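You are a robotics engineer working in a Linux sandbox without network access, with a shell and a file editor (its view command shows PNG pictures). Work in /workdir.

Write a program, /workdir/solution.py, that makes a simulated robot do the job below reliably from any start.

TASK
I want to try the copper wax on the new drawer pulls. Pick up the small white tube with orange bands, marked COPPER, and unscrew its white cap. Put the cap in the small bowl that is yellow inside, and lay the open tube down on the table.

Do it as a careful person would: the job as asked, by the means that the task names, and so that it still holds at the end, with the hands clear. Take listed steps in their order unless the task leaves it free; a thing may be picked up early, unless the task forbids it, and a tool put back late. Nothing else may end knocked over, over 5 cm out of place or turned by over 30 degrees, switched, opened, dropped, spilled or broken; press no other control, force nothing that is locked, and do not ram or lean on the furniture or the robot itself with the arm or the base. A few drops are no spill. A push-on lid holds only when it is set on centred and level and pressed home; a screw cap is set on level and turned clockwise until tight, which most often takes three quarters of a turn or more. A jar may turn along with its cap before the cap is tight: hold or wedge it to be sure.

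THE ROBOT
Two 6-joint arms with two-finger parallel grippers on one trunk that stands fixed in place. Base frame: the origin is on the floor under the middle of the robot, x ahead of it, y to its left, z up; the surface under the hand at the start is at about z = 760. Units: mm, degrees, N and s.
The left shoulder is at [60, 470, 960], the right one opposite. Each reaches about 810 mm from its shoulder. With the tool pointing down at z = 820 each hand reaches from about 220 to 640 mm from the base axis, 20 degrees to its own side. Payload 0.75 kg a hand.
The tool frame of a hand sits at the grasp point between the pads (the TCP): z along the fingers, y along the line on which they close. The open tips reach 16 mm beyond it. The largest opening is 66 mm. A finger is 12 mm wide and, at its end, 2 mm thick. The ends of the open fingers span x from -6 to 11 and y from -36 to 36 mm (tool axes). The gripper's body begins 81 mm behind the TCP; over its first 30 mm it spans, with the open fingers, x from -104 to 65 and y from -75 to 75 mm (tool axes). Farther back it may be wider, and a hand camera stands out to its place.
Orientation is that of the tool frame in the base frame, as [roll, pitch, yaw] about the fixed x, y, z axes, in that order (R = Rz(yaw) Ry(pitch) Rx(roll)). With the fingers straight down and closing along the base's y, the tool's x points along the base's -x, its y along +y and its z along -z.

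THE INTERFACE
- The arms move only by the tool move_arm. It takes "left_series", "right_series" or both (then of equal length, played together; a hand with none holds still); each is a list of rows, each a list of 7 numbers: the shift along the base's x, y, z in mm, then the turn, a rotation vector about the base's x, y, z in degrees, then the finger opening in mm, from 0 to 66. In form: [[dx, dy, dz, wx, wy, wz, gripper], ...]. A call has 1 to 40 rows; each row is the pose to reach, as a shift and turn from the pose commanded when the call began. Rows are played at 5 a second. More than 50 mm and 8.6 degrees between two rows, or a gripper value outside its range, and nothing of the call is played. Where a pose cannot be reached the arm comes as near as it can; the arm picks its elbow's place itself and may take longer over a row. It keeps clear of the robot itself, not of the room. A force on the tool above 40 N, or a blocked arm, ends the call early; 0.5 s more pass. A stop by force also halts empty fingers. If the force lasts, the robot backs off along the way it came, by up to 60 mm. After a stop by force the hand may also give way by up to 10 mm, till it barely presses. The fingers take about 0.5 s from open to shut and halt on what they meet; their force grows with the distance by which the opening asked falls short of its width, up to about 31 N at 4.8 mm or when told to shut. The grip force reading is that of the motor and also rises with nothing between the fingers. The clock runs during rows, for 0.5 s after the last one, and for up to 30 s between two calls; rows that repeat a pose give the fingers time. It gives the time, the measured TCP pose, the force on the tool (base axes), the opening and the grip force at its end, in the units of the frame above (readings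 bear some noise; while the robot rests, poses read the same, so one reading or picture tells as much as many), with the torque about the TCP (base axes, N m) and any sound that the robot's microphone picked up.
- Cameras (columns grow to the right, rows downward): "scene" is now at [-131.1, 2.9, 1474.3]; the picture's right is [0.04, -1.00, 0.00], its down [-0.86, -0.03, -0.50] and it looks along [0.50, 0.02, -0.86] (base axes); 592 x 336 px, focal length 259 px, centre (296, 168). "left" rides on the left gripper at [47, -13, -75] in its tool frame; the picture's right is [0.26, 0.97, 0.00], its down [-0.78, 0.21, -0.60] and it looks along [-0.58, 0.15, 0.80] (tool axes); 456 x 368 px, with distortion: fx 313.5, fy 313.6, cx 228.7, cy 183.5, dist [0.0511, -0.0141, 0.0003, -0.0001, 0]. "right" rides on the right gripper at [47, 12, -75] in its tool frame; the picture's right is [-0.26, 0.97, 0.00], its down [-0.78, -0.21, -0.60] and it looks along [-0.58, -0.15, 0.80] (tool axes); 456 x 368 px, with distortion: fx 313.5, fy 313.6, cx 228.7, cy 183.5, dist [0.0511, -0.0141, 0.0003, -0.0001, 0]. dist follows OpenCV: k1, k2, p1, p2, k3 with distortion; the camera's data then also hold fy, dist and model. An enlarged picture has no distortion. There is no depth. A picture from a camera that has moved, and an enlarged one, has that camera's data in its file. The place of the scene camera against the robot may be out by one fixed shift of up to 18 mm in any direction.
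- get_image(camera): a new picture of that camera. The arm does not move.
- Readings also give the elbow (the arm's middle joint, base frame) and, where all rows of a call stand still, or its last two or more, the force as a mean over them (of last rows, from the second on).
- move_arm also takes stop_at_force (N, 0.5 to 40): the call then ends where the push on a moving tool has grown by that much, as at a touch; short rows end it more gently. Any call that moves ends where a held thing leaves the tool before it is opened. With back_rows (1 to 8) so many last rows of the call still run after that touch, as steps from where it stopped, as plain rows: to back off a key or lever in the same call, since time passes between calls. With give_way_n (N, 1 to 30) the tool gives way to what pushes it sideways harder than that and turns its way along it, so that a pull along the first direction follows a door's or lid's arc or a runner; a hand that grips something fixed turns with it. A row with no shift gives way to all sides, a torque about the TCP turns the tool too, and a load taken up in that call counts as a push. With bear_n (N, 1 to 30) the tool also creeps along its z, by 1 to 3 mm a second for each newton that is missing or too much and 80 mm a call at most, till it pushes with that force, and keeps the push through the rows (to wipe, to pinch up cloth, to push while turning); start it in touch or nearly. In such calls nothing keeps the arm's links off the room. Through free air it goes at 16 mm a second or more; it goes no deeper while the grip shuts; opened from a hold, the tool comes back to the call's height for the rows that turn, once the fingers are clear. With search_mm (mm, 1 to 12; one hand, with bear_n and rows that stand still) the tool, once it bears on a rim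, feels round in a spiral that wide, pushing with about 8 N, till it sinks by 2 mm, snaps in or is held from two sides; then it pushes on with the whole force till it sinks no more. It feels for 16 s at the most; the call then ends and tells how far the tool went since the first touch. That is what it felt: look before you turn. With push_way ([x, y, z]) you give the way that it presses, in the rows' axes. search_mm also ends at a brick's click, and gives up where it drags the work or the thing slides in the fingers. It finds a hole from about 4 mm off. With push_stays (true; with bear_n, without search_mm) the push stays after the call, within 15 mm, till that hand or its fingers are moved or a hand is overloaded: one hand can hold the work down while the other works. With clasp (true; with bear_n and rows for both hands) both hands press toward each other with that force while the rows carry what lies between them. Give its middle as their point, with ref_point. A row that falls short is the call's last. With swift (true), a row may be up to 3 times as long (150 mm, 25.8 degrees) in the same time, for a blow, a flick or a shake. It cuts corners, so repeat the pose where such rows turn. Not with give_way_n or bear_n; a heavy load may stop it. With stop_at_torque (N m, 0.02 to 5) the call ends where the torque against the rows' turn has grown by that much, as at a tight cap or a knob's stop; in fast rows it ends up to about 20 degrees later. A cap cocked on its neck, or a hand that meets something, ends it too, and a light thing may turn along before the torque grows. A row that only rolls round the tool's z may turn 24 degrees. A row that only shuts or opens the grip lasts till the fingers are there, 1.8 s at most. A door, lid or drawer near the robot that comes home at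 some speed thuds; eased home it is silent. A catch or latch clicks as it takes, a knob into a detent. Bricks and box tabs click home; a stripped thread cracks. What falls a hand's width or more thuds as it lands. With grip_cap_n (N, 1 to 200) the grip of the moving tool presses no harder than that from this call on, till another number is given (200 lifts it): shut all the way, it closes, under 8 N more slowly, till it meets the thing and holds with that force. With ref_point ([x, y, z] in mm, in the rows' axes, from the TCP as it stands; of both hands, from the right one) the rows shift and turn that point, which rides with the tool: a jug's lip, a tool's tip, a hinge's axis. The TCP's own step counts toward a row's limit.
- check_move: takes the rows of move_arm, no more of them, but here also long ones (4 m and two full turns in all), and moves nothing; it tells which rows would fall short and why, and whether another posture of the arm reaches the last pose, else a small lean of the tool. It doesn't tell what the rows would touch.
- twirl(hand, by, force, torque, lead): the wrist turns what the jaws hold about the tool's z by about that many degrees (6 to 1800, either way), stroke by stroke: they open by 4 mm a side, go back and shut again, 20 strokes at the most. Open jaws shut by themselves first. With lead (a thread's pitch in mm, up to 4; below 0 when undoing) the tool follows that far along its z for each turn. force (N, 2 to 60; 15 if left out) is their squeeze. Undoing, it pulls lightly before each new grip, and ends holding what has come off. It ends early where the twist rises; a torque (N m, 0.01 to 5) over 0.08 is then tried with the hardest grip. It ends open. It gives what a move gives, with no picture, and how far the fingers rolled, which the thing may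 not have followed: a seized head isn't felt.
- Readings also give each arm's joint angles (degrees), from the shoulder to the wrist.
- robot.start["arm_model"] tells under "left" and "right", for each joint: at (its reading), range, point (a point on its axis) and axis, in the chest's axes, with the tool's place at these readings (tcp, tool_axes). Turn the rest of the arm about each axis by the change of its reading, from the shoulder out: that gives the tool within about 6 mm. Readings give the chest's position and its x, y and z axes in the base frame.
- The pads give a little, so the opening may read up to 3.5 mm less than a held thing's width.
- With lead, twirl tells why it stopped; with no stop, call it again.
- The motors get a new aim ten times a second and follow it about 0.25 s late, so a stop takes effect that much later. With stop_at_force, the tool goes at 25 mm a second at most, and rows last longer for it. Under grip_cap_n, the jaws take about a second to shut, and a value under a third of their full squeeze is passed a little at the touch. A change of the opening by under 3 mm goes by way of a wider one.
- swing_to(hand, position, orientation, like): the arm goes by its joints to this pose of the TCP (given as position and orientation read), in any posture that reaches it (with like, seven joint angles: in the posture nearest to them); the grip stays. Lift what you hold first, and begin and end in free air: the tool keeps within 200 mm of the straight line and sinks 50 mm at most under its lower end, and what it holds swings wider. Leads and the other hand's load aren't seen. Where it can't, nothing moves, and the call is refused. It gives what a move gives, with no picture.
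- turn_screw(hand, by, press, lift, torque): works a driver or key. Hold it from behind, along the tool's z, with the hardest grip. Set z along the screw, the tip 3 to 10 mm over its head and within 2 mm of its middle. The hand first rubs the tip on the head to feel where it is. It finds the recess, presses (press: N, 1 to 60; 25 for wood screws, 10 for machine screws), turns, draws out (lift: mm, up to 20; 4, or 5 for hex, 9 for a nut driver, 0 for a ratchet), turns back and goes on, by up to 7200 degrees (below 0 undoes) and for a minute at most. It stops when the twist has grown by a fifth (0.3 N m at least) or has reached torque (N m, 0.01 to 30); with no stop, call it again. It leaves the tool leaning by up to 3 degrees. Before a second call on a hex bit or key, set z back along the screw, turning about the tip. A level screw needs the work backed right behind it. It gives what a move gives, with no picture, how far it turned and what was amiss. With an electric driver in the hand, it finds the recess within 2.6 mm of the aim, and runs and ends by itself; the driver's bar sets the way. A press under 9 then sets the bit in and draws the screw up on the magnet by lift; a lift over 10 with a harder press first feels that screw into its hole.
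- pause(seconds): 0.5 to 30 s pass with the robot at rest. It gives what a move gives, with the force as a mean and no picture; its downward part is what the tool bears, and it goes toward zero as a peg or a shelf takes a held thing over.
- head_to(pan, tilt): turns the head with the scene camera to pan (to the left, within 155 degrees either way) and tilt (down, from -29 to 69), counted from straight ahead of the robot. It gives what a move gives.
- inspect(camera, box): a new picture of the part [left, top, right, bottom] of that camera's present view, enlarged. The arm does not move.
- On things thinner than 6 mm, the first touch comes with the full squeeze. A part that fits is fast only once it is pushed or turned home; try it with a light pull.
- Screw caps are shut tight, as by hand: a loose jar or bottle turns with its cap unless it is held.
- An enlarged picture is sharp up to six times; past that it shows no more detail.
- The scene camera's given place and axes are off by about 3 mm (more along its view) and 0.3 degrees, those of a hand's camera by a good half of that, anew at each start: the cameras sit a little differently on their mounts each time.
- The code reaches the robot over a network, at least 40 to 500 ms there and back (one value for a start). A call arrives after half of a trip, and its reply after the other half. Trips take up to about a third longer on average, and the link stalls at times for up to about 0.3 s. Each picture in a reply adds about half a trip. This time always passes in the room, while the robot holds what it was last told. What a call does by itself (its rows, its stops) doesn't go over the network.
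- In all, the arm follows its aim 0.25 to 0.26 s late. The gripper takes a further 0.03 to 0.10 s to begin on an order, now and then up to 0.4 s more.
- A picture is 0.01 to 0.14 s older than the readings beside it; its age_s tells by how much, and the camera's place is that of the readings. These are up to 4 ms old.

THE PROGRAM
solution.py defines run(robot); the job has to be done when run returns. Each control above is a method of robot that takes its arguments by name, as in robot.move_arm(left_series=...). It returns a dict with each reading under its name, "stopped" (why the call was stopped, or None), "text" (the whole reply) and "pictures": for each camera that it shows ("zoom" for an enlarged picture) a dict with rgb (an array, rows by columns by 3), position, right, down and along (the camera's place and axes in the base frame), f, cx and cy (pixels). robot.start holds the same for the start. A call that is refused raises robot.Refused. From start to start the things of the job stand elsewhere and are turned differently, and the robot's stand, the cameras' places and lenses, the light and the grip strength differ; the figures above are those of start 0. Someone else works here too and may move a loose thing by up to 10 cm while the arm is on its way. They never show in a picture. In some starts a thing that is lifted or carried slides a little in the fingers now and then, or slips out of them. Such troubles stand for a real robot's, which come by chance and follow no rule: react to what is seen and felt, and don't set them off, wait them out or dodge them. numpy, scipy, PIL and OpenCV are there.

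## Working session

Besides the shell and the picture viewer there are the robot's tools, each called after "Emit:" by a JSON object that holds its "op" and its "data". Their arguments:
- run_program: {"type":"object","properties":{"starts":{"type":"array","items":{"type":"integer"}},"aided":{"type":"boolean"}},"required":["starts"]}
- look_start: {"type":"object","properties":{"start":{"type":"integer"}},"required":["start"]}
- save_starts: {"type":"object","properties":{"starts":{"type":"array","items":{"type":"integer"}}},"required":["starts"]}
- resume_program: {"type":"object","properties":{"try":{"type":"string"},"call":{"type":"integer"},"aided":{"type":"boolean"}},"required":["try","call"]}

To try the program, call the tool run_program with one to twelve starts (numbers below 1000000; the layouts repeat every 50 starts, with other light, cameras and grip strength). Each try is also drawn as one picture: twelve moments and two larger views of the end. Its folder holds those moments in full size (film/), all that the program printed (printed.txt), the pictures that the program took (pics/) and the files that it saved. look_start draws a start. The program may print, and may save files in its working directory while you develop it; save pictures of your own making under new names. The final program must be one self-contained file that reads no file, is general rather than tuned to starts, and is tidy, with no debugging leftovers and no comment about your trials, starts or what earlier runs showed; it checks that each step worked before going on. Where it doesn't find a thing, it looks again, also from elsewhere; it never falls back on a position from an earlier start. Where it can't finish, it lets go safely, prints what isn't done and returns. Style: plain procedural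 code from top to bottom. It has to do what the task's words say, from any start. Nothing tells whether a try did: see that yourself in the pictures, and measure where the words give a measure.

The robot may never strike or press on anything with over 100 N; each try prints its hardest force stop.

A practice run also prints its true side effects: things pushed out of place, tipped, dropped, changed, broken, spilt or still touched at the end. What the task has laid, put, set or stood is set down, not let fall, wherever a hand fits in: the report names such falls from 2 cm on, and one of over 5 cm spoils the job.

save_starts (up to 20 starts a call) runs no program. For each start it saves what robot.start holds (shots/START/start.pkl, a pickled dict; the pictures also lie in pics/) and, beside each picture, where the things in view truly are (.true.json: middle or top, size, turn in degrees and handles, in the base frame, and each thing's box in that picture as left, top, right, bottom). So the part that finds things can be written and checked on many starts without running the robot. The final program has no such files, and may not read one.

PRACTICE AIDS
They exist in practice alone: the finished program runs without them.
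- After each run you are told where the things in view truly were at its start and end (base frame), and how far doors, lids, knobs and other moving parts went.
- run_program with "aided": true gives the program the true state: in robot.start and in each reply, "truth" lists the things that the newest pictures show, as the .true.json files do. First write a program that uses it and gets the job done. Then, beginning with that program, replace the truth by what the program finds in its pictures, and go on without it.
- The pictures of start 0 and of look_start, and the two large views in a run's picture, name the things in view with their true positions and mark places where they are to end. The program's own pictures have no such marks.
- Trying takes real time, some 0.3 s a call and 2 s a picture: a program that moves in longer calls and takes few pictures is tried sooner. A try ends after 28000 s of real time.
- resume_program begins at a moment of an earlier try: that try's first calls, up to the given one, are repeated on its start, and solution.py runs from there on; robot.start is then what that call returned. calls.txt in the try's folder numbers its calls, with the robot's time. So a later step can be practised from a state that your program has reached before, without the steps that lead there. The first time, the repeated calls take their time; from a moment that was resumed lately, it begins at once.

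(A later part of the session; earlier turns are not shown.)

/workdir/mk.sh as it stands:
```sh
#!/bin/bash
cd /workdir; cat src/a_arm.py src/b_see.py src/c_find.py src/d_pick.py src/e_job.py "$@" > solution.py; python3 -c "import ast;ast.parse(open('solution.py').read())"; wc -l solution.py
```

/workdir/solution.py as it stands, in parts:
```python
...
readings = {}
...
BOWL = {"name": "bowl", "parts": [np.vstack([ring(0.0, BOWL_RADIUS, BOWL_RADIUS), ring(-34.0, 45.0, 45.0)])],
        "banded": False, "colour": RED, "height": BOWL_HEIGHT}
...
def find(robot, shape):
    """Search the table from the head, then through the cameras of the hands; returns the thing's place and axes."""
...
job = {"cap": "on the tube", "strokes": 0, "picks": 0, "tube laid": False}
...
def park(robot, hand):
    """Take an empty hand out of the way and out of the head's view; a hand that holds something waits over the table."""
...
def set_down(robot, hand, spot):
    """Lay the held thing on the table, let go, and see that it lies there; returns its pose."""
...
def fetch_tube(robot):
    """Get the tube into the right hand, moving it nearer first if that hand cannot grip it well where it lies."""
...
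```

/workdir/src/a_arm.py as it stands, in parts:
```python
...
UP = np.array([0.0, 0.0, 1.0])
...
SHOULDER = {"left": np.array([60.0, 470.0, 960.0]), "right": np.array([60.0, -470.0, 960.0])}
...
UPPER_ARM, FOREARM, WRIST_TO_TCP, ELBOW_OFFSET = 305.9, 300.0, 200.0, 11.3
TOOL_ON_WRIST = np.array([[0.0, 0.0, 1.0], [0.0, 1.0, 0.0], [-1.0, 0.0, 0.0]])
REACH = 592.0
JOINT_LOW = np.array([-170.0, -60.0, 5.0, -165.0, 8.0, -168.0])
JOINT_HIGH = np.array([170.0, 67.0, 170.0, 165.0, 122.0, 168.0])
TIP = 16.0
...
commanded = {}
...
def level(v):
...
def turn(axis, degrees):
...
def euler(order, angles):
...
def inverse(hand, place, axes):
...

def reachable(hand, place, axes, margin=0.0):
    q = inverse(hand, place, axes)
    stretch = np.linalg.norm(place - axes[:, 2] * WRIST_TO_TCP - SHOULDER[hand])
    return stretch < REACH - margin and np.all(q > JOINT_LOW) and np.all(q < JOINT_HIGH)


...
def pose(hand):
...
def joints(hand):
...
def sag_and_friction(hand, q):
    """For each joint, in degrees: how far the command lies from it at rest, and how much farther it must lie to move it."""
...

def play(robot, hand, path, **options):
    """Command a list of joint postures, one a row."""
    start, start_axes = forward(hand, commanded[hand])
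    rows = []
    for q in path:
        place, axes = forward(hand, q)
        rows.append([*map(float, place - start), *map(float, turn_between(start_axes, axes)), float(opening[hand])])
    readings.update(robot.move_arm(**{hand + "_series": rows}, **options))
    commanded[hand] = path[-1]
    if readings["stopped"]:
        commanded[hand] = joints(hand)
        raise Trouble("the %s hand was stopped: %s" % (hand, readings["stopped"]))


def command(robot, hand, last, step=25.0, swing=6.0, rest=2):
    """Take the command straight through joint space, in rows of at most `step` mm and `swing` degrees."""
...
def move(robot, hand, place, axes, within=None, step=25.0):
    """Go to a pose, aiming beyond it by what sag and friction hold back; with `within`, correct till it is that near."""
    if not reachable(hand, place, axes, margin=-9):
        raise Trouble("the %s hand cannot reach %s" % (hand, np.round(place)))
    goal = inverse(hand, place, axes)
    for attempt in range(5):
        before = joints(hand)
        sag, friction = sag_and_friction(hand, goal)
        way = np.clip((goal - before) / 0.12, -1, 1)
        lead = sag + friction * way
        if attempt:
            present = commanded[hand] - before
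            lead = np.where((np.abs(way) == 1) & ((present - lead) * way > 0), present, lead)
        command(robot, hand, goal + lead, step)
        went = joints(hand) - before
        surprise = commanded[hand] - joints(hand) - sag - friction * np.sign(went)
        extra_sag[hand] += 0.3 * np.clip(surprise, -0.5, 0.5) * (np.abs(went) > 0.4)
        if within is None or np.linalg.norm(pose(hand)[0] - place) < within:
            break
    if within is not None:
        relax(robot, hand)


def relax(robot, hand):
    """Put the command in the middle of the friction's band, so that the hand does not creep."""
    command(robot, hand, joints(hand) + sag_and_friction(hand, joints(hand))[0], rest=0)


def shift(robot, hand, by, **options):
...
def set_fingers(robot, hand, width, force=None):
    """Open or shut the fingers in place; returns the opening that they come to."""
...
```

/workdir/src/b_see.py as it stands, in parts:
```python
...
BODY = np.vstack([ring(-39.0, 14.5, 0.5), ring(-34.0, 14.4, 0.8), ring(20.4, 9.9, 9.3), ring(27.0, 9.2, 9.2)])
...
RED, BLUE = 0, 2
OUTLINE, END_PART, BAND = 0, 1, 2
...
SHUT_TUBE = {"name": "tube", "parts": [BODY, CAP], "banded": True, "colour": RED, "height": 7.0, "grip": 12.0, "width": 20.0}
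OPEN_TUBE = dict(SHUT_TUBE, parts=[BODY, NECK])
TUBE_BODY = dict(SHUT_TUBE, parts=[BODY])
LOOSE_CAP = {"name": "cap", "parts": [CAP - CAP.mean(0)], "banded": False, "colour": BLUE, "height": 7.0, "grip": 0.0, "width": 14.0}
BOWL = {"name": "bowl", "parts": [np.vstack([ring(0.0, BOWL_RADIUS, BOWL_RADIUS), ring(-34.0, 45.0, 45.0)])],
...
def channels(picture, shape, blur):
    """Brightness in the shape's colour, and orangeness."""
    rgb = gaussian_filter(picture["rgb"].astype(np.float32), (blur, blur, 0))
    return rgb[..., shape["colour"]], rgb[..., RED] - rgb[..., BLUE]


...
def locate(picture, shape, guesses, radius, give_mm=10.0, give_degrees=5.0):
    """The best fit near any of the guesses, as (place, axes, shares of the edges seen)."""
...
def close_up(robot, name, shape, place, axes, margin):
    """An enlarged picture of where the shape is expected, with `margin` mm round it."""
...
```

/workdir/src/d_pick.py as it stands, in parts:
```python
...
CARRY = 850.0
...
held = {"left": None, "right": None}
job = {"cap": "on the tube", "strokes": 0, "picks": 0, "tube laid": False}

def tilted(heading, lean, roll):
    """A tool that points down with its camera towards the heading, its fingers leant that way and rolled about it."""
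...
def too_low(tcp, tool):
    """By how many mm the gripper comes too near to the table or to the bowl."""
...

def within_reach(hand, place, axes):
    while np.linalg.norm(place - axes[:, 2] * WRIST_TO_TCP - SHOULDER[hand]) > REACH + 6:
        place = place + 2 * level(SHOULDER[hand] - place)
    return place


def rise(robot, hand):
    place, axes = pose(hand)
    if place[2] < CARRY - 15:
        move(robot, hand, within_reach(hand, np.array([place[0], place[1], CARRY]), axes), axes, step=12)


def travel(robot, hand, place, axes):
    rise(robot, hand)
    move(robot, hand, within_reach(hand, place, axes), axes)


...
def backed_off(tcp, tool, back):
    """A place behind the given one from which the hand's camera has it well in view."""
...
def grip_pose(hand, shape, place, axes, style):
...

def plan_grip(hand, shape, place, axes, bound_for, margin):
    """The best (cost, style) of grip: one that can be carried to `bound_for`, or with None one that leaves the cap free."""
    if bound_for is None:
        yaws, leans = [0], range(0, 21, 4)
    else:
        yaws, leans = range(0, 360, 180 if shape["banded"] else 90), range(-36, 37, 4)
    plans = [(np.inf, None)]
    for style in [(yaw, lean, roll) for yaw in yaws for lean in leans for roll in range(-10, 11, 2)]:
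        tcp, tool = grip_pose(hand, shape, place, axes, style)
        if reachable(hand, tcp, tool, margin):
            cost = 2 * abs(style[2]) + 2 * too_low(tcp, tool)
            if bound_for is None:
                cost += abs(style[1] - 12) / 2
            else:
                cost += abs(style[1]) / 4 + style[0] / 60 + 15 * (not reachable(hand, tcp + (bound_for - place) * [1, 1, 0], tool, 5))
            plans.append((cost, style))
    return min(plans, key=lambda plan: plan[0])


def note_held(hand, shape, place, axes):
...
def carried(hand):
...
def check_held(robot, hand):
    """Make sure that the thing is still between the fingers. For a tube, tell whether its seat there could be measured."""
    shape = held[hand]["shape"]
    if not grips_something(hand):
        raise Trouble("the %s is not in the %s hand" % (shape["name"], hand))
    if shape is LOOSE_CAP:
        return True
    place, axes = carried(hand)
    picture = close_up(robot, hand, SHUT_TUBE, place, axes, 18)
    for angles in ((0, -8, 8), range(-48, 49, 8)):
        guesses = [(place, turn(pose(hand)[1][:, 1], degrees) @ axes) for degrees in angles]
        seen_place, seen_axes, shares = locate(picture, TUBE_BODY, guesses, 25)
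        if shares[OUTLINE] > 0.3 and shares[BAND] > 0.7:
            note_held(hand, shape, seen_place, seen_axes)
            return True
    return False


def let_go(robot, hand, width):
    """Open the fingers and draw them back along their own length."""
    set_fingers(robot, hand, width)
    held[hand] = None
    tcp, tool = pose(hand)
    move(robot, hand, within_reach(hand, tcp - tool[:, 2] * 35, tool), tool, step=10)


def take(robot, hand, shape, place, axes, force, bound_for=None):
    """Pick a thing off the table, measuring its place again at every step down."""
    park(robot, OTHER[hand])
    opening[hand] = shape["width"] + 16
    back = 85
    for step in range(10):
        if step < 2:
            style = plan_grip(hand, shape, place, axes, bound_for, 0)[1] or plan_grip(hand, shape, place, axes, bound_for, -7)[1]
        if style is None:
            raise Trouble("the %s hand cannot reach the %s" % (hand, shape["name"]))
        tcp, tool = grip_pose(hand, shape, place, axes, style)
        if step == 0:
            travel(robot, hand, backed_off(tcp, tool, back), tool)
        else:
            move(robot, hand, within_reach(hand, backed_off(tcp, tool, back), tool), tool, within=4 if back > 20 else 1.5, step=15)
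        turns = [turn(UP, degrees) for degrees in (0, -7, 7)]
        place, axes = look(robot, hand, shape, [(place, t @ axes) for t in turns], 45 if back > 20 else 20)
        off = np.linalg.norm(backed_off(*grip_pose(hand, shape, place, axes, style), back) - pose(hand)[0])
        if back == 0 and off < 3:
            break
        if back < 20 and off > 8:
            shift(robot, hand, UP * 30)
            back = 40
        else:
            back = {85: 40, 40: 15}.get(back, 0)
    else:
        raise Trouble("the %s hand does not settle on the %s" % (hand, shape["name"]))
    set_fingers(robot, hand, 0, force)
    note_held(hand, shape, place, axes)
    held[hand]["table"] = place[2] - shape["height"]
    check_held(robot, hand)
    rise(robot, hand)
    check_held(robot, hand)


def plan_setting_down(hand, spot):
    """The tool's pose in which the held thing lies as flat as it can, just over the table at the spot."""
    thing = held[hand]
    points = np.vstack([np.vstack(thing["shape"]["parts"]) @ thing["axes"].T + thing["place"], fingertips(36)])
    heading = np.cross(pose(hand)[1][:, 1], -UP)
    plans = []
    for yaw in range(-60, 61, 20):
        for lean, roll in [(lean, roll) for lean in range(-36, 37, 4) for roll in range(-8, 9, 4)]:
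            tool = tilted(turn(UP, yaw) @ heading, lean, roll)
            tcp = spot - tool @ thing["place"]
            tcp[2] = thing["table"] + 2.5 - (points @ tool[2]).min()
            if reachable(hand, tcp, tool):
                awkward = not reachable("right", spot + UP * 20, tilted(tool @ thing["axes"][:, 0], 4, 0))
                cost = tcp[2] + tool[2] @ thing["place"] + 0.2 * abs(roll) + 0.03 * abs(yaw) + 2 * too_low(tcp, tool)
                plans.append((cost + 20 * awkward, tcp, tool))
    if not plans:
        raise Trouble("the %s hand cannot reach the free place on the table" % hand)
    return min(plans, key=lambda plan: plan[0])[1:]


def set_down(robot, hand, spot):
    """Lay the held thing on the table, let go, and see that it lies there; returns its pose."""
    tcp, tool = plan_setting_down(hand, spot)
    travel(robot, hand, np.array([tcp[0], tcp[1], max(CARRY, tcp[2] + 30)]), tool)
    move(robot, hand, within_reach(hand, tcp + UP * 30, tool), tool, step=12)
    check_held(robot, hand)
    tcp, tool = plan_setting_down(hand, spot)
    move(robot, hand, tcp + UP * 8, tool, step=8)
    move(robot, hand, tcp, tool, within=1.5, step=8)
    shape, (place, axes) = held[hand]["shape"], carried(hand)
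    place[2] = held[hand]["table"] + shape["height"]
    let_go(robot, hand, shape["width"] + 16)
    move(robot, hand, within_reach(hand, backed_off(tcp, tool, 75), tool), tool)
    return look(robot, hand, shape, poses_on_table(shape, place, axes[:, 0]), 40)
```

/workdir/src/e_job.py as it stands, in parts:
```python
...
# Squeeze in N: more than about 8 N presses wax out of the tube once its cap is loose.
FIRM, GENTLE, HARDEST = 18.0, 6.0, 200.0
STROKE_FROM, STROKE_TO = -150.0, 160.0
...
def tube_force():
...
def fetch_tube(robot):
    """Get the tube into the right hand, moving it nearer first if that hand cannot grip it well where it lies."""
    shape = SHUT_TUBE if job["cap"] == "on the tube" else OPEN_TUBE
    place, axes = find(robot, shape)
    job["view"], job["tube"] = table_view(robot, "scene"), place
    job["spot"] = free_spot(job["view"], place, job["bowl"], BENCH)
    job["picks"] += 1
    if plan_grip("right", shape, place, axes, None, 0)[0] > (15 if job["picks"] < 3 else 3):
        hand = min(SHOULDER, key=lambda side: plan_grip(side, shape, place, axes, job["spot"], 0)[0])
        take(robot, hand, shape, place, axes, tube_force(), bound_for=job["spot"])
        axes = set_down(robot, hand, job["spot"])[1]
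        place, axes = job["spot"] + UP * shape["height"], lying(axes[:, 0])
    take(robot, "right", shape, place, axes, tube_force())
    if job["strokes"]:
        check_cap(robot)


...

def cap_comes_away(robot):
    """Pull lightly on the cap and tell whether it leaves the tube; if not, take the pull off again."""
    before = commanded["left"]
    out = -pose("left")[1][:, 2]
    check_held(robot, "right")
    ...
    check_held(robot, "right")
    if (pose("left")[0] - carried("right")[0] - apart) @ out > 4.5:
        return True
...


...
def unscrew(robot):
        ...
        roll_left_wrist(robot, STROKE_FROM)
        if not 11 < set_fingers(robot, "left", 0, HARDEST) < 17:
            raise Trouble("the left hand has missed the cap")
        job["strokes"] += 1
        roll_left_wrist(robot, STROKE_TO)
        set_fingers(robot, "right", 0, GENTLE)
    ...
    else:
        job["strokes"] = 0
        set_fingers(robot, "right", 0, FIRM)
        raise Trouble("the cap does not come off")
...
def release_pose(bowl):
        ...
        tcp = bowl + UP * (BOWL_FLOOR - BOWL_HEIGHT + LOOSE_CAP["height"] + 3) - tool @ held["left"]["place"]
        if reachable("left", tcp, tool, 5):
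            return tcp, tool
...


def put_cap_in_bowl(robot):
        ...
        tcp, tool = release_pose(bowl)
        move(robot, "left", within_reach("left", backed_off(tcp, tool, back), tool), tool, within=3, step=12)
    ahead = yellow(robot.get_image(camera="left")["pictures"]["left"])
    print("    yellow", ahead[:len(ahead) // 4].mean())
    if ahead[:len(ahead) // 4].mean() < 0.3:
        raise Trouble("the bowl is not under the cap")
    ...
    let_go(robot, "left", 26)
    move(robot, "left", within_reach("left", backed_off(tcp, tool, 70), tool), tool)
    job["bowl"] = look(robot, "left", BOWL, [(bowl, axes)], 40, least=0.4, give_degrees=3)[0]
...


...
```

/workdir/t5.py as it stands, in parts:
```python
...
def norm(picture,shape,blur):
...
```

```bash
cd /workdir && grep -v "stops so far" runs/020_start1/trace.txt | grep -E "Trouble|check_held|set_fingers|Done" | cut -c1-150 | tail -45; for s in 0 2 3 5 6 7 8 9 10 11; do echo == $s; grep -E "check_held True right|Trouble" runs/020_start$s/trace.txt | awk '{printf "%s | ", substr($0,27,36)} END {print ""}' | cut -c1-520; done
```

```text
Trouble: the right hand was stopped: stopped in row 9 (right hand): the held thing left the tool; the commanded pose is now the measured one
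    set_fingers ('right', 36, None, 36.1, 0.0)
    set_fingers ('right', 0, 18.0, 20.3, 15.7)
    check_held True right [-13.2   0.6   9.9] [99.1 -0.6 13.7] [ -1.4 -99.9   5.3]
Trouble: the right hand was stopped: stopped in row 9 (right hand): the held thing left the tool; the commanded pose is now the measured one
    set_fingers ('right', 36, None, 36.0, 0.0)
    set_fingers ('right', 0, 18.0, 19.1, 15.3)
    check_held True right [-15.1  -0.9  25. ] [ 95.7   0.6 -29.1] [ -9.9 -93.4 -34.3]
    check_held True right [-16.3  -1.1  27.2] [ 96.5   0.5 -26.3] [-10.  -91.8 -38.3]
Trouble: the right hand was stopped: stopped in row 3 (right hand): the force on the tool passed its limit at 40 N (the readings are from after the st
    check_held True right [-16.4  -1.3  28.7] [ 96.4  -1.5 -26.6] [-14.2 -87.3 -46.7]
    check_held True right [-16.5  -1.8  28.9] [ 96.4  -1.6 -26.5] [-14.3 -87.3 -46.5]
    check_held True right [-16.9  -1.5  28.8] [ 96.4  -1.7 -26.5] [-14.4 -87.2 -46.8]
    set_fingers ('right', 36.0, None, 36.2, 0.1)
Trouble: the tube sat badly in the hand
    set_fingers ('right', 36, None, 36.2, 0.0)
    set_fingers ('right', 0, 18.0, 19.3, 16.2)
    check_held True right [-12.3   0.8   8.8] [99.  -0.6 14.3] [  4.  -94.8 -31.5]
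Trouble: the right hand was stopped: stopped in row 9 (right hand): the held thing left the tool; the commanded pose is now the measured one
    set_fingers ('right', 36, None, 35.9, 0.0)
    set_fingers ('right', 0, 18.0, 19.3, 15.7)
    check_held True right [-14.2   0.4   7.9] [98.4 -2.8 17.5] [  3.4 -93.9 -34.2]
Trouble: the right hand was stopped: stopped in row 9 (right hand): the held thing left the tool; the commanded pose is now the measured one
    set_fingers ('right', 36, None, 36.2, 0.0)
    set_fingers ('right', 0, 18.0, 19.7, 16.5)
    check_held True right [-11.7   0.8   8.9] [98.8  0.1 15.5] [ -4.3 -96.   27.6]
    check_held True right [-11.5   0.7   9. ] [98.8  0.2 15.3] [ -4.1 -96.   27.7]
    check_held True right [-11.5   0.8   8.5] [98.8  0.2 15.4] [ -4.2 -95.9  28. ]
    check_held True right [-11.6   0.7   9.7] [98.9  0.  15.1] [ -5.3 -93.6  34.8]
    set_fingers ('left', 0, 200.0, 13.8, 27.4)
    set_fingers ('right', 0, 6.0, 19.2, 5.8)
    check_held True right [-11.6   0.5  10. ] [99.1  0.1 13.6] [ -5.3 -91.8  39.3]
    check_held True right [-11.9   0.6   9.7] [98.7  0.5 16.3] [ -6.  -91.8  39.2]
    set_fingers ('left', 30, None, 30.0, 0.1)
    set_fingers ('left', 0, 200.0, 14.1, 27.1)
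    set_fingers ('right', 0, 6.0, 19.2, 6.5)
    check_held True right [-12.2   0.9  10.3] [99.7 -2.3  7.3] [ -5.4 -88.5  46.2]
    check_held True right [-12.3   1.    9.9] [99.2 -1.9 12.7] [ -7.5 -88.7  45.7]
    check_held True right [-12.4   0.8  10. ] [99.2 -1.8 12.6] [ -7.5 -88.3  46.3]
    check_held True left [ 0.   0.  11.6] [ -0.   0. 100.] [ -0. 100.   0.]
    check_held True left [ 0.   0.  11.6] [ -0.   0. 100.] [ -0. 100.   0.]
    set_fingers ('left', 26, None, 26.1, 0.0)
    check_held False right [-12.4   0.8  10. ] [99.2 -1.8 12.6] [ -7.5 -88.3  46.3]
    set_fingers ('right', 36.0, None, 36.2, 0.0)
Done: the cap is in the bowl and the open tube lies on the table.
== 0
[-11.9   0.3   9.1] [99.5  0.5 10.3] | [-12.   -0.5   9.5] [99.5  0.5 10.4] | [-11.8  -0.1   8.9] [99.5  0.5 10.2] | [-11.8  -0.1   9.9] [99.5  0.4 10.3] | [-11.5  -0.2   9.7] [99.6 -0.7  9.3] | [-11.8  -0.2   9.9] [99.5 -0.6  9.7] | [-12.2   0.   10.6] [100.   -2.5  -1 | [-9.8  1.   6.4] [100.   -2.1   0.5] | [-12.3  -0.   10.2] [99.9 -2.2  4.3] | [-10.5   0.9   6.2] [100.   -2.1   0 | 
== 2
[-14.1   0.9   9.1] [99.8  3.7  4.5] | [-15.3   1.    9.8] [99.9  0.3  4.9] | [-15.2   1.2   9.3] [99.9  0.3  5. ] | [-15.1   1.2  10.2] [99.9  0.   4.9] | [-15.6   1.1  10.6] [100.   -0.5   1 | [-15.6   1.2  10.7] [100.   -0.5   2 | [-18.4   0.9  14.3] [100.    1.8  -0 | [-18.1   0.7  12.5] [99.7  2.9  7.7] | [-18.1   0.7  12.5] [99.7  3.2  7.3] | [-18.7   0.6  12.7] [99.7  3.1  6.9] | 
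== 3
[-12.5   0.8   8.5] [99.5  0.4  9.5] | s stopped: stopped in row 10 (right  | [-11.2   1.2   7.2] [98.8  0.2 15.7] | [-11.3   1.    7. ] [98.7  0.3 16.1] | [-11.    1.2   6.2] [98.7  0.2 15.9] | [-10.7   1.    7.4] [98.7 -0.2 16.2] | [-11.2   0.5   7.4] [98.5  1.3 17.3] | [-11.2   0.6   7.8] [98.2  2.5 18.5] | [-10.9   0.3   7.5] [97.6  5.4 21.1] | 
== 5
[-12.3   0.3   9.8] [99.2  1.7 12.6] | [-12.1   0.3   9.8] [99.2  1.8 12.6] | [-11.8   0.4   9. ] [99.2  1.8 12.6] | [-11.4   0.3  10.3] [99.2  1.7 12.2] | [-12.6   0.1  10. ] [99.1  1.6 13.6] | [-12.2   0.4   9.8] [99.1  1.7 13.6] | [-12.8   0.4  10.4] [99.5  1.5  9.5] | [-12.7   0.3   9.1] [97.9  1.1 20.4] | [-12.6   0.5   9.1] [97.9  1.2 20.2] | [-15.1   0.4   9.1] [98.4  0.6 17.9] | 
== 6
[-12.3   1.    9.1] [99.6  0.1  9.1] | [-11.9   1.5   8.8] [99.6  0.1  9. ] | [-11.8   1.6   8.3] [99.6  0.1  9. ] | [-11.6   1.9   9.2] [99.6  0.   9.1] | [-11.9   1.2   9.8] [99.8 -0.2  6. ] | [-11.8   1.3   9.4] [99.7  0.6  7.2] | [-13.2   1.4   9.6] [99.9  1.8  4.7] | [-13.2   1.4   8.7] [99.1  1.4 13.1] | [-13.2   1.4   8.8] [99.1  1.4 13. ] | [-13.6   0.3   9.9] [99.2  1.1 12.7] | 
== 7
[-12.6  -0.8   8.8] [99.6  0.8  9.1] | [-12.7  -0.6   8.5] [99.6  0.7  9. ] | [-12.5  -0.5   7.9] [99.6  0.7  8.9] | [-12.2  -0.1   8.9] [99.6  0.6  8.5] | [-12.5  -0.8   7.6] [99.4  4.9 10.2] | [-12.1  -0.7   7.5] [99.2  4.9 11.2] | [-13.7  -0.8   7.6] [99.6  6.8  6. ] | [-13.7  -1.    7.1] [98.8  7.5 13.7] | [-13.8  -1.    7. ] [98.8  7.5 13.7] | [-14.8  -1.    6.8] [98.8  7.  13.8] | 
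== 8
[-11.2  -0.2  10.2] [99.2  0.2 12.3] | [-11.1  -0.2  10.6] [99.3  0.2 12.2] | [-11.   -0.1  10.1] [99.3  0.1 12.2] | s stopped: stopped in row 3 (right h | [-11.3  -0.4  10.5] [99.2  0.1 12.4] | [-11.3  -0.8  10.4] [99.2  0.1 12.5] | [-11.2   0.3  11. ] [99.2  0.2 12.5] | [-12.4  -0.4  10.9] [99.7 -1.8  8. ] | [-12.7  -0.4  11. ] [99.5 -0.7  9.7] | [-13.7  -0.3  10.6] [99.7 -2.3  6.8] | [-13.9  -0.3  10.2] [99.1 -3.2 12.7] | [-14.   -0.2  10.2] [99.1 -3.3 12.7] | [-28.1   2.4  -5.9] [ 85.8   5.5 -51 | 
== 9
[-11.2   0.1   9.2] [99.3  1.3 11.8] | [-11.1  -0.2   8.9] [99.3  1.2 11.9] | [-11.1   0.5   8. ] [99.3  1.1 11.9] | [-10.8  -0.3   9.3] [99.3  1.4 11.8] | [-10.6   0.1   9.1] [99.2  1.5 12.9] | [-10.5   0.    9. ] [99.1  2.  13.3] | [-11.3  -0.    9.3] [99.4  2.2 10.5] | [-11.3  -0.    8.7] [98.6  2.5 16.5] | [-11.3  -0.    8.6] [98.6  2.5 16.5] | [-11.8  -0.1   8.9] [98.6  2.2 16.3] | 
== 10
[-12.4   0.3   9.4] [99.3  1.9 11.4] | [-12.    0.5   9.5] [99.4  1.7 11.2] | [-12.    1.    8.7] [99.3  1.6 11.3] | [-11.6   0.4  10. ] [99.3  1.4 11.6] | [-12.6   0.7   8.7] [98.9  2.1 14.5] | [-12.9   0.4   9.6] [98.7  1.7 16. ] | [-12.6   0.6   8.3] [99.2  5.3 11.1] | [-12.9   0.1   7.2] [98.2  6.2 17.6] | [-12.9   0.1   7.1] [98.3  6.2 17.3] | [-13.5   0.    7. ] [98.3  5.8 17.3] | 
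== 11
[-12.6  -0.2  10.5] [99.5  0.4 10.1] | [-12.9  -0.2  10.1] [99.5  0.3 10.2] | [-12.8   0.2   9.2] [99.5  0.3 10.2] | [-12.6  -0.3  10.5] [99.5  0.6 10.1] | [-12.4  -0.3  10.1] [99.5  0.3 10. ] | [-12.3  -0.3  10. ] [99.4  0.6 10.5] | [-13.7  -0.7  10.5] [99.9  3.2  3.8] | [-13.6  -0.6   9.7] [99.3  3.3 11.7] | [-13.6  -0.7   9.6] [99.3  3.3 11.7] | [-14.4  -0.3   9.9] [99.3  2.8 11.6] | 
```

```bash
cd /workdir && cp solution.py sol_020.py && cat > src/t_slip.py <<'EOF'

FIRM = 200.0
def work(robot):
    job["bowl"] = find(robot, BOWL)[0]
    while job.get("n", 0) < 4:
        job["picks"] = 0
        job["n"] = job.get("n", 0) + 1
        fetch_tube(robot)
        print("Lifted", job["n"], readings["right_grip_force"])
        set_down(robot, "right", job["spot"])
        park(robot, "right")
EOF
./mk.sh src/t_slip.py src/dev.py
```

```text
1032 solution.py
```

Emit:
{"op": "run_program", "data": {"starts": [1]}}

```text
start 1: the program ran to its end; ended at 229 s after 150 calls; force stops 0; side effects: none; picture: runs/021_start1/film.png
truly, at the start (base frame, mm): copper wax tube middle [512.0, -73.0, 767.0], turned -135.0 degrees; small bowl middle [405.0, 72.0, 783.0], turned -12.0 degrees; empty sleeve middle [660.0, -328.0, 761.0]
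truly, at the end (base frame, mm): copper wax tube middle [422.0, -79.0, 767.0], turned -135.0 degrees; small bowl middle [405.0, 72.0, 783.0], turned -12.0 degrees; tube cap middle [396.0, -52.0, 772.0], turned -135.0 degrees; empty sleeve middle [660.0, -328.0, 761.0]
Lifted 1 27.2
Lifted 2 26.7
Lifted 3 26.6
Lifted 4 27.0
Done: the cap is in the bowl and the open tube lies on the table.
```

```bash
cd /workdir && sed -i 's/^FIRM = 200.0/FIRM = 18.0/' src/t_slip.py && ./mk.sh src/t_slip.py src/dev.py
```

```text
1032 solution.py
```

Emit:
{"op": "run_program", "data": {"starts": [1,3,7]}}

```text
start 1: the program ran to its end; ended at 198 s after 140 calls; force stops 0; side effects: none; picture: runs/022_start1/film.png
truly, at the start (base frame, mm): copper wax tube middle [512.0, -73.0, 767.0], turned -135.0 degrees; small bowl middle [405.0, 72.0, 783.0], turned -12.0 degrees; empty sleeve middle [660.0, -328.0, 761.0]
truly, at the end (base frame, mm): copper wax tube middle [417.0, -89.0, 767.0], turned 170.0 degrees; small bowl middle [405.0, 72.0, 783.0], turned -12.0 degrees; tube cap middle [423.0, -52.0, 772.0], turned 170.0 degrees; empty sleeve middle [660.0, -328.0, 761.0]
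Lifted 1 16.1
Trouble: the right hand was stopped: stopped in row 7 (right hand): the held thing left the tool; the commanded pose is now the measured one
Lifted 2 15.6
Trouble: the right hand was stopped: stopped in row 9 (right hand): the held thing left the tool; the commanded pose is now the measured one
Trouble: the right hand was stopped: stopped in row 9 (right hand): the held thing left the tool; the commanded pose is now the measured one
Done: the cap is in the bowl and the open tube lies on the table.

start 3: the program ran to its end; ended at 208 s after 135 calls; force stops 0; side effects: none; picture: runs/022_start3/film.png
truly, at the start (base frame, mm): copper wax tube middle [412.0, -23.0, 767.0], turned -135.0 degrees; small bowl middle [372.0, 120.0, 783.0], turned 101.0 degrees; tube cap middle [385.0, 3.0, 772.0], turned -135.0 degrees; empty sleeve middle [560.0, -278.0, 761.0]; pull sleeve middle [620.0, -93.0, 770.0]; wrapped cup pull middle [622.0, -104.0, 772.0], turned 100.0 degrees; cup pull middle [620.0, 218.0, 771.0], turned 10.0 degrees; wrapped cup pull middle [630.0, 93.0, 772.0], turned -110.0 degrees; pull sleeve middle [627.0, 82.0, 770.0]; pull sleeve middle [732.0, -250.0, 770.0]; wrapped cup pull middle [743.0, -247.0, 772.0], turned -165.0 degrees
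truly, at the end (base frame, mm): copper wax tube middle [434.0, -77.0, 767.0], turned -156.0 degrees; small bowl middle [372.0, 120.0, 783.0], turned 101.0 degrees; empty sleeve middle [560.0, -278.0, 761.0]; cross screwdriver middle [600.0, -600.0, 775.0], turned -80.0 degrees; cup pull middle [620.0, 218.0, 771.0], turned 10.0 degrees; tube cap middle [418.0, -43.0, 772.0], turned -156.0 degrees
Lifted 1 15.1
Trouble: the right hand was stopped: stopped in row 8 (right hand): the held thing left the tool; the commanded pose is now the measured one
Trouble: the right hand was stopped: stopped in row 10 (right hand): the held thing left the tool; the commanded pose is now the measured one
Trouble: the right hand was stopped: stopped in row 9 (right hand): the held thing left the tool; the commanded pose is now the measured one
Done: the cap is in the bowl and the open tube lies on the table.

start 7: the program ran to its end; ended at 198 s after 138 calls; force stops 0; side effects: none; picture: runs/022_start7/film.png
truly, at the start (base frame, mm): copper wax tube middle [462.0, -23.0, 767.0], turned -135.0 degrees; small bowl middle [478.0, 282.0, 783.0], turned 119.0 degrees; tube cap middle [435.0, 3.0, 772.0], turned -135.0 degrees; empty sleeve middle [610.0, -278.0, 761.0]; pull sleeve middle [670.0, -93.0, 770.0]; wrapped cup pull middle [672.0, -104.0, 772.0], turned 100.0 degrees; wrapped cup pull middle [680.0, 93.0, 772.0], turned -110.0 degrees; pull sleeve middle [677.0, 82.0, 770.0]; cup pull middle [670.0, 218.0, 771.0], turned 10.0 degrees
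truly, at the end (base frame, mm): copper wax tube middle [461.0, -79.0, 767.0], turned -160.0 degrees; small bowl middle [478.0, 282.0, 783.0], turned 119.0 degrees; empty sleeve middle [610.0, -278.0, 761.0]
Lifted 1 16.7
Trouble: the right hand was stopped: stopped in row 10 (right hand): the held thing left the tool; the commanded pose is now the measured one
Trouble: the right hand was stopped: stopped in row 10 (right hand): the held thing left the tool; the commanded pose is now the measured one
Lifted 4 16.5
Trouble: the right hand was stopped: stopped in row 5 (right hand): the held thing left the tool; the commanded pose is now the measured one
Done: the cap is in the bowl and the open tube lies on the table.
```

```bash
cd /workdir && sed -i 's/^FIRM = 18.0/FIRM = 200.0/; s/< 4:/< 5:/' src/t_slip.py && ./mk.sh src/t_slip.py src/dev.py
```

```text
1032 solution.py
```

Emit:
{"op": "run_program", "data": {"starts": [1,3,7]}}

```text
start 1: the program ran to its end; ended at 247 s after 166 calls; force stops 0; side effects: none; picture: runs/023_start1/film.png
truly, at the start (base frame, mm): copper wax tube middle [512.0, -73.0, 767.0], turned -135.0 degrees; small bowl middle [405.0, 72.0, 783.0], turned -12.0 degrees; empty sleeve middle [660.0, -328.0, 761.0]
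truly, at the end (base frame, mm): copper wax tube middle [436.0, -93.0, 767.0], turned -107.0 degrees; small bowl middle [405.0, 72.0, 783.0], turned -12.0 degrees; tube cap middle [400.0, -81.0, 772.0], turned -107.0 degrees; empty sleeve middle [660.0, -328.0, 761.0]
Lifted 1 27.2
Lifted 2 26.8
Lifted 3 26.8
Trouble: the tube is not in the right hand
Trouble: the right hand was stopped: stopped in row 9 (right hand): the held thing left the tool; the commanded pose is now the measured one
Done: the cap is in the bowl and the open tube lies on the table.

start 3: the program ran to its end; ended at 284 s after 174 calls; force stops 0; side effects: none; picture: runs/023_start3/film.png
truly, at the start (base frame, mm): copper wax tube middle [412.0, -23.0, 767.0], turned -135.0 degrees; small bowl middle [372.0, 120.0, 783.0], turned 101.0 degrees; tube cap middle [385.0, 3.0, 772.0], turned -135.0 degrees; empty sleeve middle [560.0, -278.0, 761.0]; pull sleeve middle [620.0, -93.0, 770.0]; wrapped cup pull middle [622.0, -104.0, 772.0], turned 100.0 degrees; cup pull middle [620.0, 218.0, 771.0], turned 10.0 degrees; wrapped cup pull middle [630.0, 93.0, 772.0], turned -110.0 degrees; pull sleeve middle [627.0, 82.0, 770.0]; pull sleeve middle [732.0, -250.0, 770.0]; wrapped cup pull middle [743.0, -247.0, 772.0], turned -165.0 degrees
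truly, at the end (base frame, mm): copper wax tube middle [419.0, -54.0, 767.0], turned -115.0 degrees; small bowl middle [372.0, 120.0, 783.0], turned 101.0 degrees; empty sleeve middle [560.0, -278.0, 761.0]; cross screwdriver middle [600.0, -600.0, 775.0], turned -80.0 degrees; cup pull middle [620.0, 218.0, 771.0], turned 10.0 degrees; tube cap middle [385.0, -38.0, 772.0], turned -115.0 degrees
Lifted 1 32.8
Lifted 2 32.9
Lifted 3 32.9
Trouble: the right hand was stopped: stopped in row 10 (right hand): the held thing left the tool; the commanded pose is now the measured one
Lifted 5 33.1
Done: the cap is in the bowl and the open tube lies on the table.

start 7: the program ran to its end; ended at 288 s after 184 calls; force stops 0; side effects: none; picture: runs/023_start7/film.png
truly, at the start (base frame, mm): copper wax tube middle [462.0, -23.0, 767.0], turned -135.0 degrees; small bowl middle [478.0, 282.0, 783.0], turned 119.0 degrees; tube cap middle [435.0, 3.0, 772.0], turned -135.0 degrees; empty sleeve middle [610.0, -278.0, 761.0]; pull sleeve middle [670.0, -93.0, 770.0]; wrapped cup pull middle [672.0, -104.0, 772.0], turned 100.0 degrees; wrapped cup pull middle [680.0, 93.0, 772.0], turned -110.0 degrees; pull sleeve middle [677.0, 82.0, 770.0]; cup pull middle [670.0, 218.0, 771.0], turned 10.0 degrees
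truly, at the end (base frame, mm): copper wax tube middle [422.0, -61.0, 767.0], turned -132.0 degrees; small bowl middle [478.0, 282.0, 783.0], turned 119.0 degrees; empty sleeve middle [610.0, -278.0, 761.0]; tube cap middle [394.0, -35.0, 772.0], turned -132.0 degrees
Lifted 1 23.7
Lifted 2 24.0
Lifted 3 23.9
Lifted 4 24.8
Lifted 5 24.1
Done: the cap is in the bowl and the open tube lies on the table.
```

View /workdir/runs/020_start7/film.png

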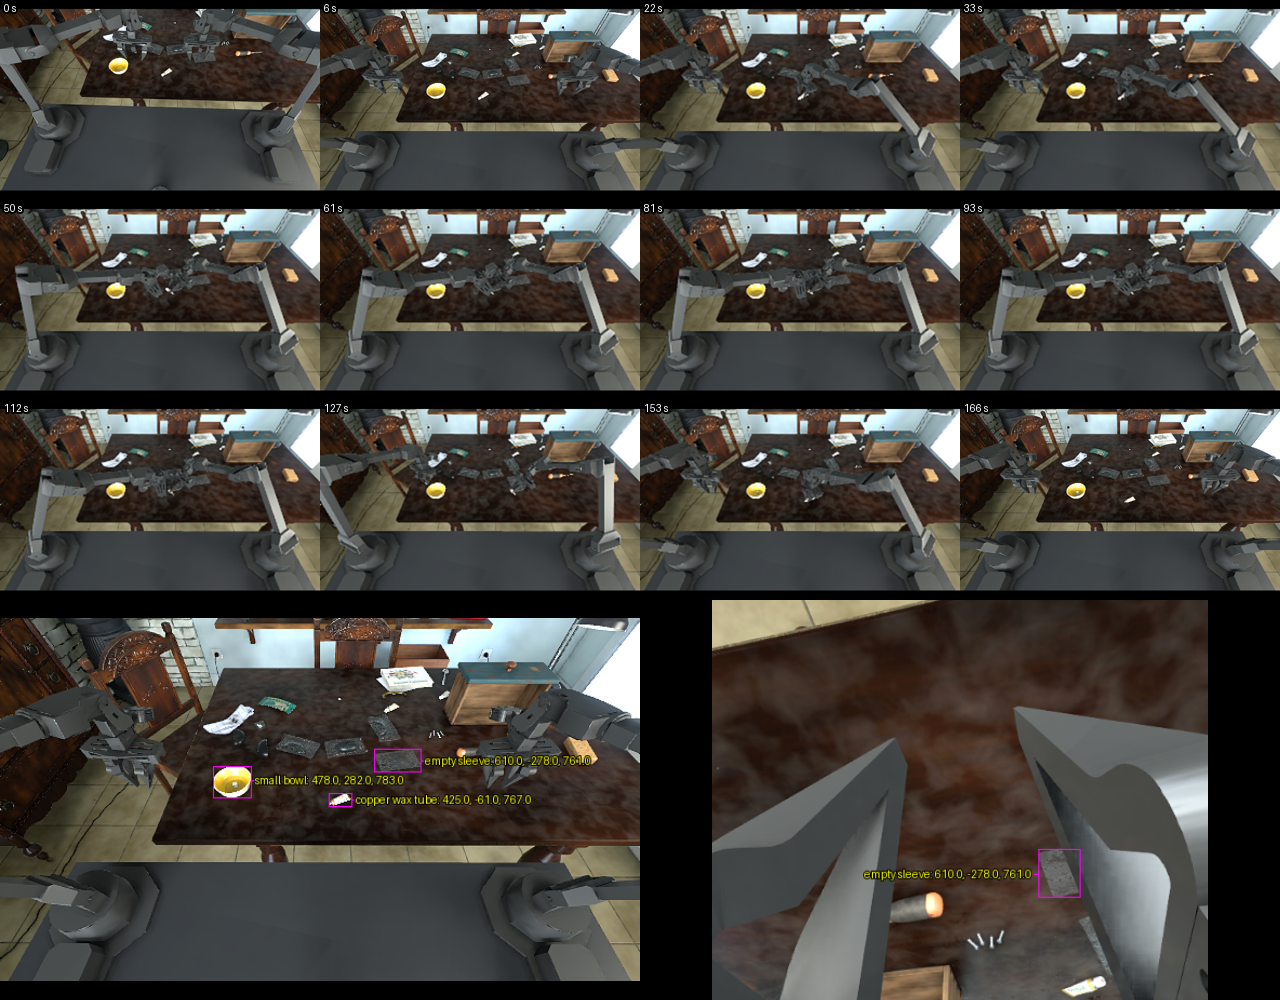

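```bash
cd /workdir
python3 - <<'EOF'
import pickle,glob,numpy as np
exec(open('src/a_arm.py').read())
import re
# force reading vs stretch, from logs
rows=[]
for d in glob.glob('runs/020_*')+glob.glob('runs/02[123]_*'):
    L=pickle.load(open(d+'/log.pkl','rb'))
    for e in L:
        r=e.get('read')
        if not r: continue
        for h in SHOULDER:
            p=np.array(r[h+'_position']);R=euler('xyz',r[h+'_orientation'])
            s=np.linalg.norm(p-R[:,2]*200-SHOULDER[h]); rows.append((s,np.linalg.norm(r[h+'_wrist_force'])))
rows=np.array(rows)
for lo in range(500,600,10):
    m=(rows[:,0]>=lo)&(rows[:,0]<lo+10)
    if m.sum(): print(lo,m.sum(),np.percentile(rows[m,1],[50,90,100]).round(1))
EOF
```

```text
500 48 [10.1 23.6 27.4]
510 63 [ 9.1 23.2 30. ]
520 114 [ 5.4 16.7 30.6]
530 184 [ 9.3 21.9 26.5]
540 84 [ 8.9 16.9 29.1]
550 46 [ 9.5 21.3 24.7]
560 28 [10.7 28.1 29.5]
570 13 [ 9.9 24.4 32.8]
580 73 [16.2 29.6 35.8]
590 47 [17.9 31.4 36.1]
```

```bash
cd /workdir && cp -r src src_020 && python3 - <<'EOF'
import re
def sub(path, old, new, n=1):
    s=open(path).read(); assert s.count(old)>=1, (path, old); 
    if n==1: assert s.count(old)==1, (path, old, s.count(old))
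    open(path,'w').write(s.replace(old,new))
A,B,C,D,E=['src/'+f for f in ('a_arm.py','b_see.py','c_find.py','d_pick.py','e_job.py')]
# ---- arm
sub(A,"REACH = 592.0\n","EASY_STRETCH, FULL_STRETCH = 576.0, 601.0\n")
sub(A,'''def reachable(hand, place, axes, margin=0.0):
    q = inverse(hand, place, axes)
    stretch = np.linalg.norm(place - axes[:, 2] * WRIST_TO_TCP - SHOULDER[hand])
    return stretch < REACH - margin and np.all(q > JOINT_LOW) and np.all(q < JOINT_HIGH)
''','''def stretch(hand, place, axes):
    """How far the wrist is from the shoulder. An arm that is nearly straight moves badly and misreads its force."""
    return np.linalg.norm(place - axes[:, 2] * WRIST_TO_TCP - SHOULDER[hand])


def reachable(hand, place, axes, limit=FULL_STRETCH):
    if stretch(hand, place, axes) > limit:
        return False
    q = inverse(hand, place, axes)
    return np.all(q > JOINT_LOW) and np.all(q < JOINT_HIGH)


def within_reach(hand, place, axes, limit=FULL_STRETCH):
    while stretch(hand, place, axes) > limit:
        place = place + 2 * level(SHOULDER[hand] - place)
    return place


def strain(hand, place, axes):
    return max(0.0, stretch(hand, place, axes) - 560) / 5
''')
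sub(A,'''        commanded[hand] = joints(hand)
        raise''','''        commanded[hand] = at_rest(hand)
        raise''')
sub(A,'''def play(robot''','''def at_rest(hand):
    """The command that holds the arm where it is, in the middle of the friction's band."""
    return joints(hand) + sag_and_friction(hand, joints(hand))[0]


def play(robot''')
sub(A,'''    if not reachable(hand, place, axes, margin=-9):''','''    place = within_reach(hand, place, axes)
    if not reachable(hand, place, axes):''')
sub(A,'''        relax(robot, hand)


def relax(robot, hand):
    """Put the command in the middle of the friction's band, so that the hand does not creep."""
    command(robot, hand, joints(hand) + sag_and_friction(hand, joints(hand))[0], rest=0)
''','''        command(robot, hand, at_rest(hand), rest=0)
''')
# ---- see
sub(B,"    return rgb[..., shape[\"colour\"]], rgb[..., RED] - rgb[..., BLUE]\n",
"    red, blue = rgb[..., RED], rgb[..., BLUE]\n    return rgb[..., shape[\"colour\"]], 300 * (red - blue) / (red + blue + 40)\n")
sub(B,"TUBE_BODY = dict(SHUT_TUBE, parts=[BODY])\n","")
# ---- pick
sub(D,'''def within_reach(hand, place, axes):
    while np.linalg.norm(place - axes[:, 2] * WRIST_TO_TCP - SHOULDER[hand]) > REACH + 6:
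        place = place + 2 * level(SHOULDER[hand] - place)
    return place


''','')
sub(D,"within_reach(hand, np.array([place[0], place[1], CARRY]), axes), axes, step=12)","within_reach(hand, np.array([place[0], place[1], CARRY]), axes, EASY_STRETCH), axes, step=12)")
sub(D,"    move(robot, hand, within_reach(hand, place, axes), axes)\n","    move(robot, hand, within_reach(hand, place, axes, EASY_STRETCH), axes)\n")
sub(D,"def plan_grip(hand, shape, place, axes, bound_for, margin):","def plan_grip(hand, shape, place, axes, bound_for):")
sub(D,'''        if reachable(hand, tcp, tool, margin):
            cost = 2 * abs(style[2]) + 2 * too_low(tcp, tool)
''','''        if reachable(hand, tcp, tool, FULL_STRETCH - 4):
            cost = 2 * abs(style[2]) + 2 * too_low(tcp, tool) + strain(hand, tcp, tool)
''')
sub(D,"+ 15 * (not reachable(hand, tcp + (bound_for - place) * [1, 1, 0], tool, 5))","+ strain(hand, tcp + (bound_for - place) * [1, 1, 0], tool) / 2")
sub(D,'''    picture = close_up(robot, hand, SHUT_TUBE, place, axes, 18)
    for angles in ((0, -8, 8), range(-48, 49, 8)):
        guesses = [(place, turn(pose(hand)[1][:, 1], degrees) @ axes) for degrees in angles]
        seen_place, seen_axes, shares = locate(picture, TUBE_BODY, guesses, 25)
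        if shares[OUTLINE] > 0.3 and shares[BAND] > 0.7:
            note_held(hand, shape, seen_place, seen_axes)
            return True
    return False
''','''    picture = close_up(robot, hand, SHUT_TUBE, place, axes, 18)
    for radius, pitches, rolls in ((5, (0, -6, 6), [0]), (25, range(-48, 49, 8), (0, 45, 90, 135))):
        guesses = [(place, turn(pose(hand)[1][:, 1], pitch) @ turn(axes[:, 0], roll) @ axes) for pitch in pitches for roll in rolls]
        seen_place, seen_axes, shares = locate(picture, shape, guesses, radius, give_mm=radius / 2)
        if shares[OUTLINE] > 0.3 and shares[BAND] > 0.7 and abs((seen_place - pose(hand)[0]) @ pose(hand)[1][:, 1]) < 9:
            note_held(hand, shape, seen_place, seen_axes)
            return True
    return False
''')
sub(D,"    move(robot, hand, within_reach(hand, tcp - tool[:, 2] * 35, tool), tool, step=10)","    move(robot, hand, tcp - tool[:, 2] * 35, tool, step=10)")
sub(D,"style = plan_grip(hand, shape, place, axes, bound_for, 0)[1] or plan_grip(hand, shape, place, axes, bound_for, -7)[1]","style = plan_grip(hand, shape, place, axes, bound_for)[1]")
sub(D,"move(robot, hand, within_reach(hand, backed_off(tcp, tool, back), tool), tool, within=4","move(robot, hand, backed_off(tcp, tool, back), tool, within=4")
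sub(D,'''    set_fingers(robot, hand, 0, force)
    note_held''','''    move(robot, hand, grip_pose(hand, shape, place, axes, style)[0] - UP * 2, tool, step=5)
    set_fingers(robot, hand, 0, force)
    note_held''')
sub(D,'''            if reachable(hand, tcp, tool):
                awkward = not reachable("right", spot + UP * 20, tilted(tool @ thing["axes"][:, 0], 4, 0))
                cost = tcp[2] + tool[2] @ thing["place"] + 0.2 * abs(roll) + 0.03 * abs(yaw) + 2 * too_low(tcp, tool)
                plans.append((cost + 20 * awkward, tcp, tool))
''','''            if reachable(hand, tcp, tool, FULL_STRETCH - 8):
                awkward = not reachable("right", spot + UP * 20, tilted(tool @ thing["axes"][:, 0], 8, 0), EASY_STRETCH)
                cost = tcp[2] + tool[2] @ thing["place"] + 0.2 * abs(roll) + 0.03 * abs(yaw) + 2 * too_low(tcp, tool)
                plans.append((cost + strain(hand, tcp, tool) / 2 + 20 * awkward, tcp, tool))
''')
sub(D,"thing[\"table\"] + 2.5 -","thing[\"table\"] + 1.5 -")
sub(D,"    move(robot, hand, within_reach(hand, tcp + UP * 30, tool), tool, step=12)","    move(robot, hand, tcp + UP * 30, tool, step=12)")
sub(D,"    move(robot, hand, within_reach(hand, backed_off(tcp, tool, 75), tool), tool)","    move(robot, hand, within_reach(hand, backed_off(tcp, tool, 75), tool, EASY_STRETCH), tool)")
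# ---- job
sub(E,"FIRM, GENTLE, HARDEST = 18.0, 6.0, 200.0","FIRM, GENTLE = 200.0, 6.0")
sub(E,"0, HARDEST)","0, FIRM)")
sub(E,'''plan_grip("right", shape, place, axes, None, 0)[0] > (15 if job["picks"] < 3 else 3)''','''plan_grip("right", shape, place, axes, None)[0] > 7''')
sub(E,'''    job["picks"] += 1\n''','')
sub(D,''' "picks": 0,''','')
sub(E,'''job["spot"], 0)[0])''','''job["spot"])[0])''')
sub(E,'''        job["strokes"] += 1
''','''        deepen_grip(robot)
        job["strokes"] += 1
''')
sub(E,'''def cap_comes_away(robot):''','''def deepen_grip(robot):
    """While the left hand holds the tube by its cap, shift the right fingers if it has crept towards their tips."""
    depth = held["right"]["place"][2] + held["right"]["axes"][2, 0] * SHUT_TUBE["grip"]
    if depth > TIP - 3.5:
        place, axes = carried("right")
        set_fingers(robot, "right", 32)
        shift(robot, "right", pose("right")[1][:, 2] * (depth - 7), within=1.5, step=5)
        set_fingers(robot, "right", 0, tube_force())
        note_held("right", SHUT_TUBE, place, axes)
        check_held(robot, "right")


def cap_comes_away(robot):''')
sub(E,'''        if reachable("left", tcp, tool, 5):''','''        if reachable("left", tcp, tool, EASY_STRETCH if lean > -24 else FULL_STRETCH - 4):''')
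sub(E,'''move(robot, "left", within_reach("left", backed_off(tcp, tool, back), tool), tool, within=3, step=12)''','''move(robot, "left", backed_off(tcp, tool, back), tool, within=3, step=12)''')
sub(E,'''    print("    yellow", ahead[:len(ahead) // 4].mean())\n''','')
sub(E,'''within_reach("left", backed_off(tcp, tool, 70), tool), tool)''','''within_reach("left", backed_off(tcp, tool, 70), tool, EASY_STRETCH), tool)''')
sub(E,'''    if (pose("left")[0] - carried("right")[0] - apart) @ out > 4.5:''','''    print("    pulled", (pose("left")[0] - carried("right")[0] - apart) @ out)  # DEV
    if (pose("left")[0] - carried("right")[0] - apart) @ out > 4.5:''')
EOF
grep -n "REACH\|relax\|TUBE_BODY" src/[a-e]_*.py
```

```text
(no output)
```

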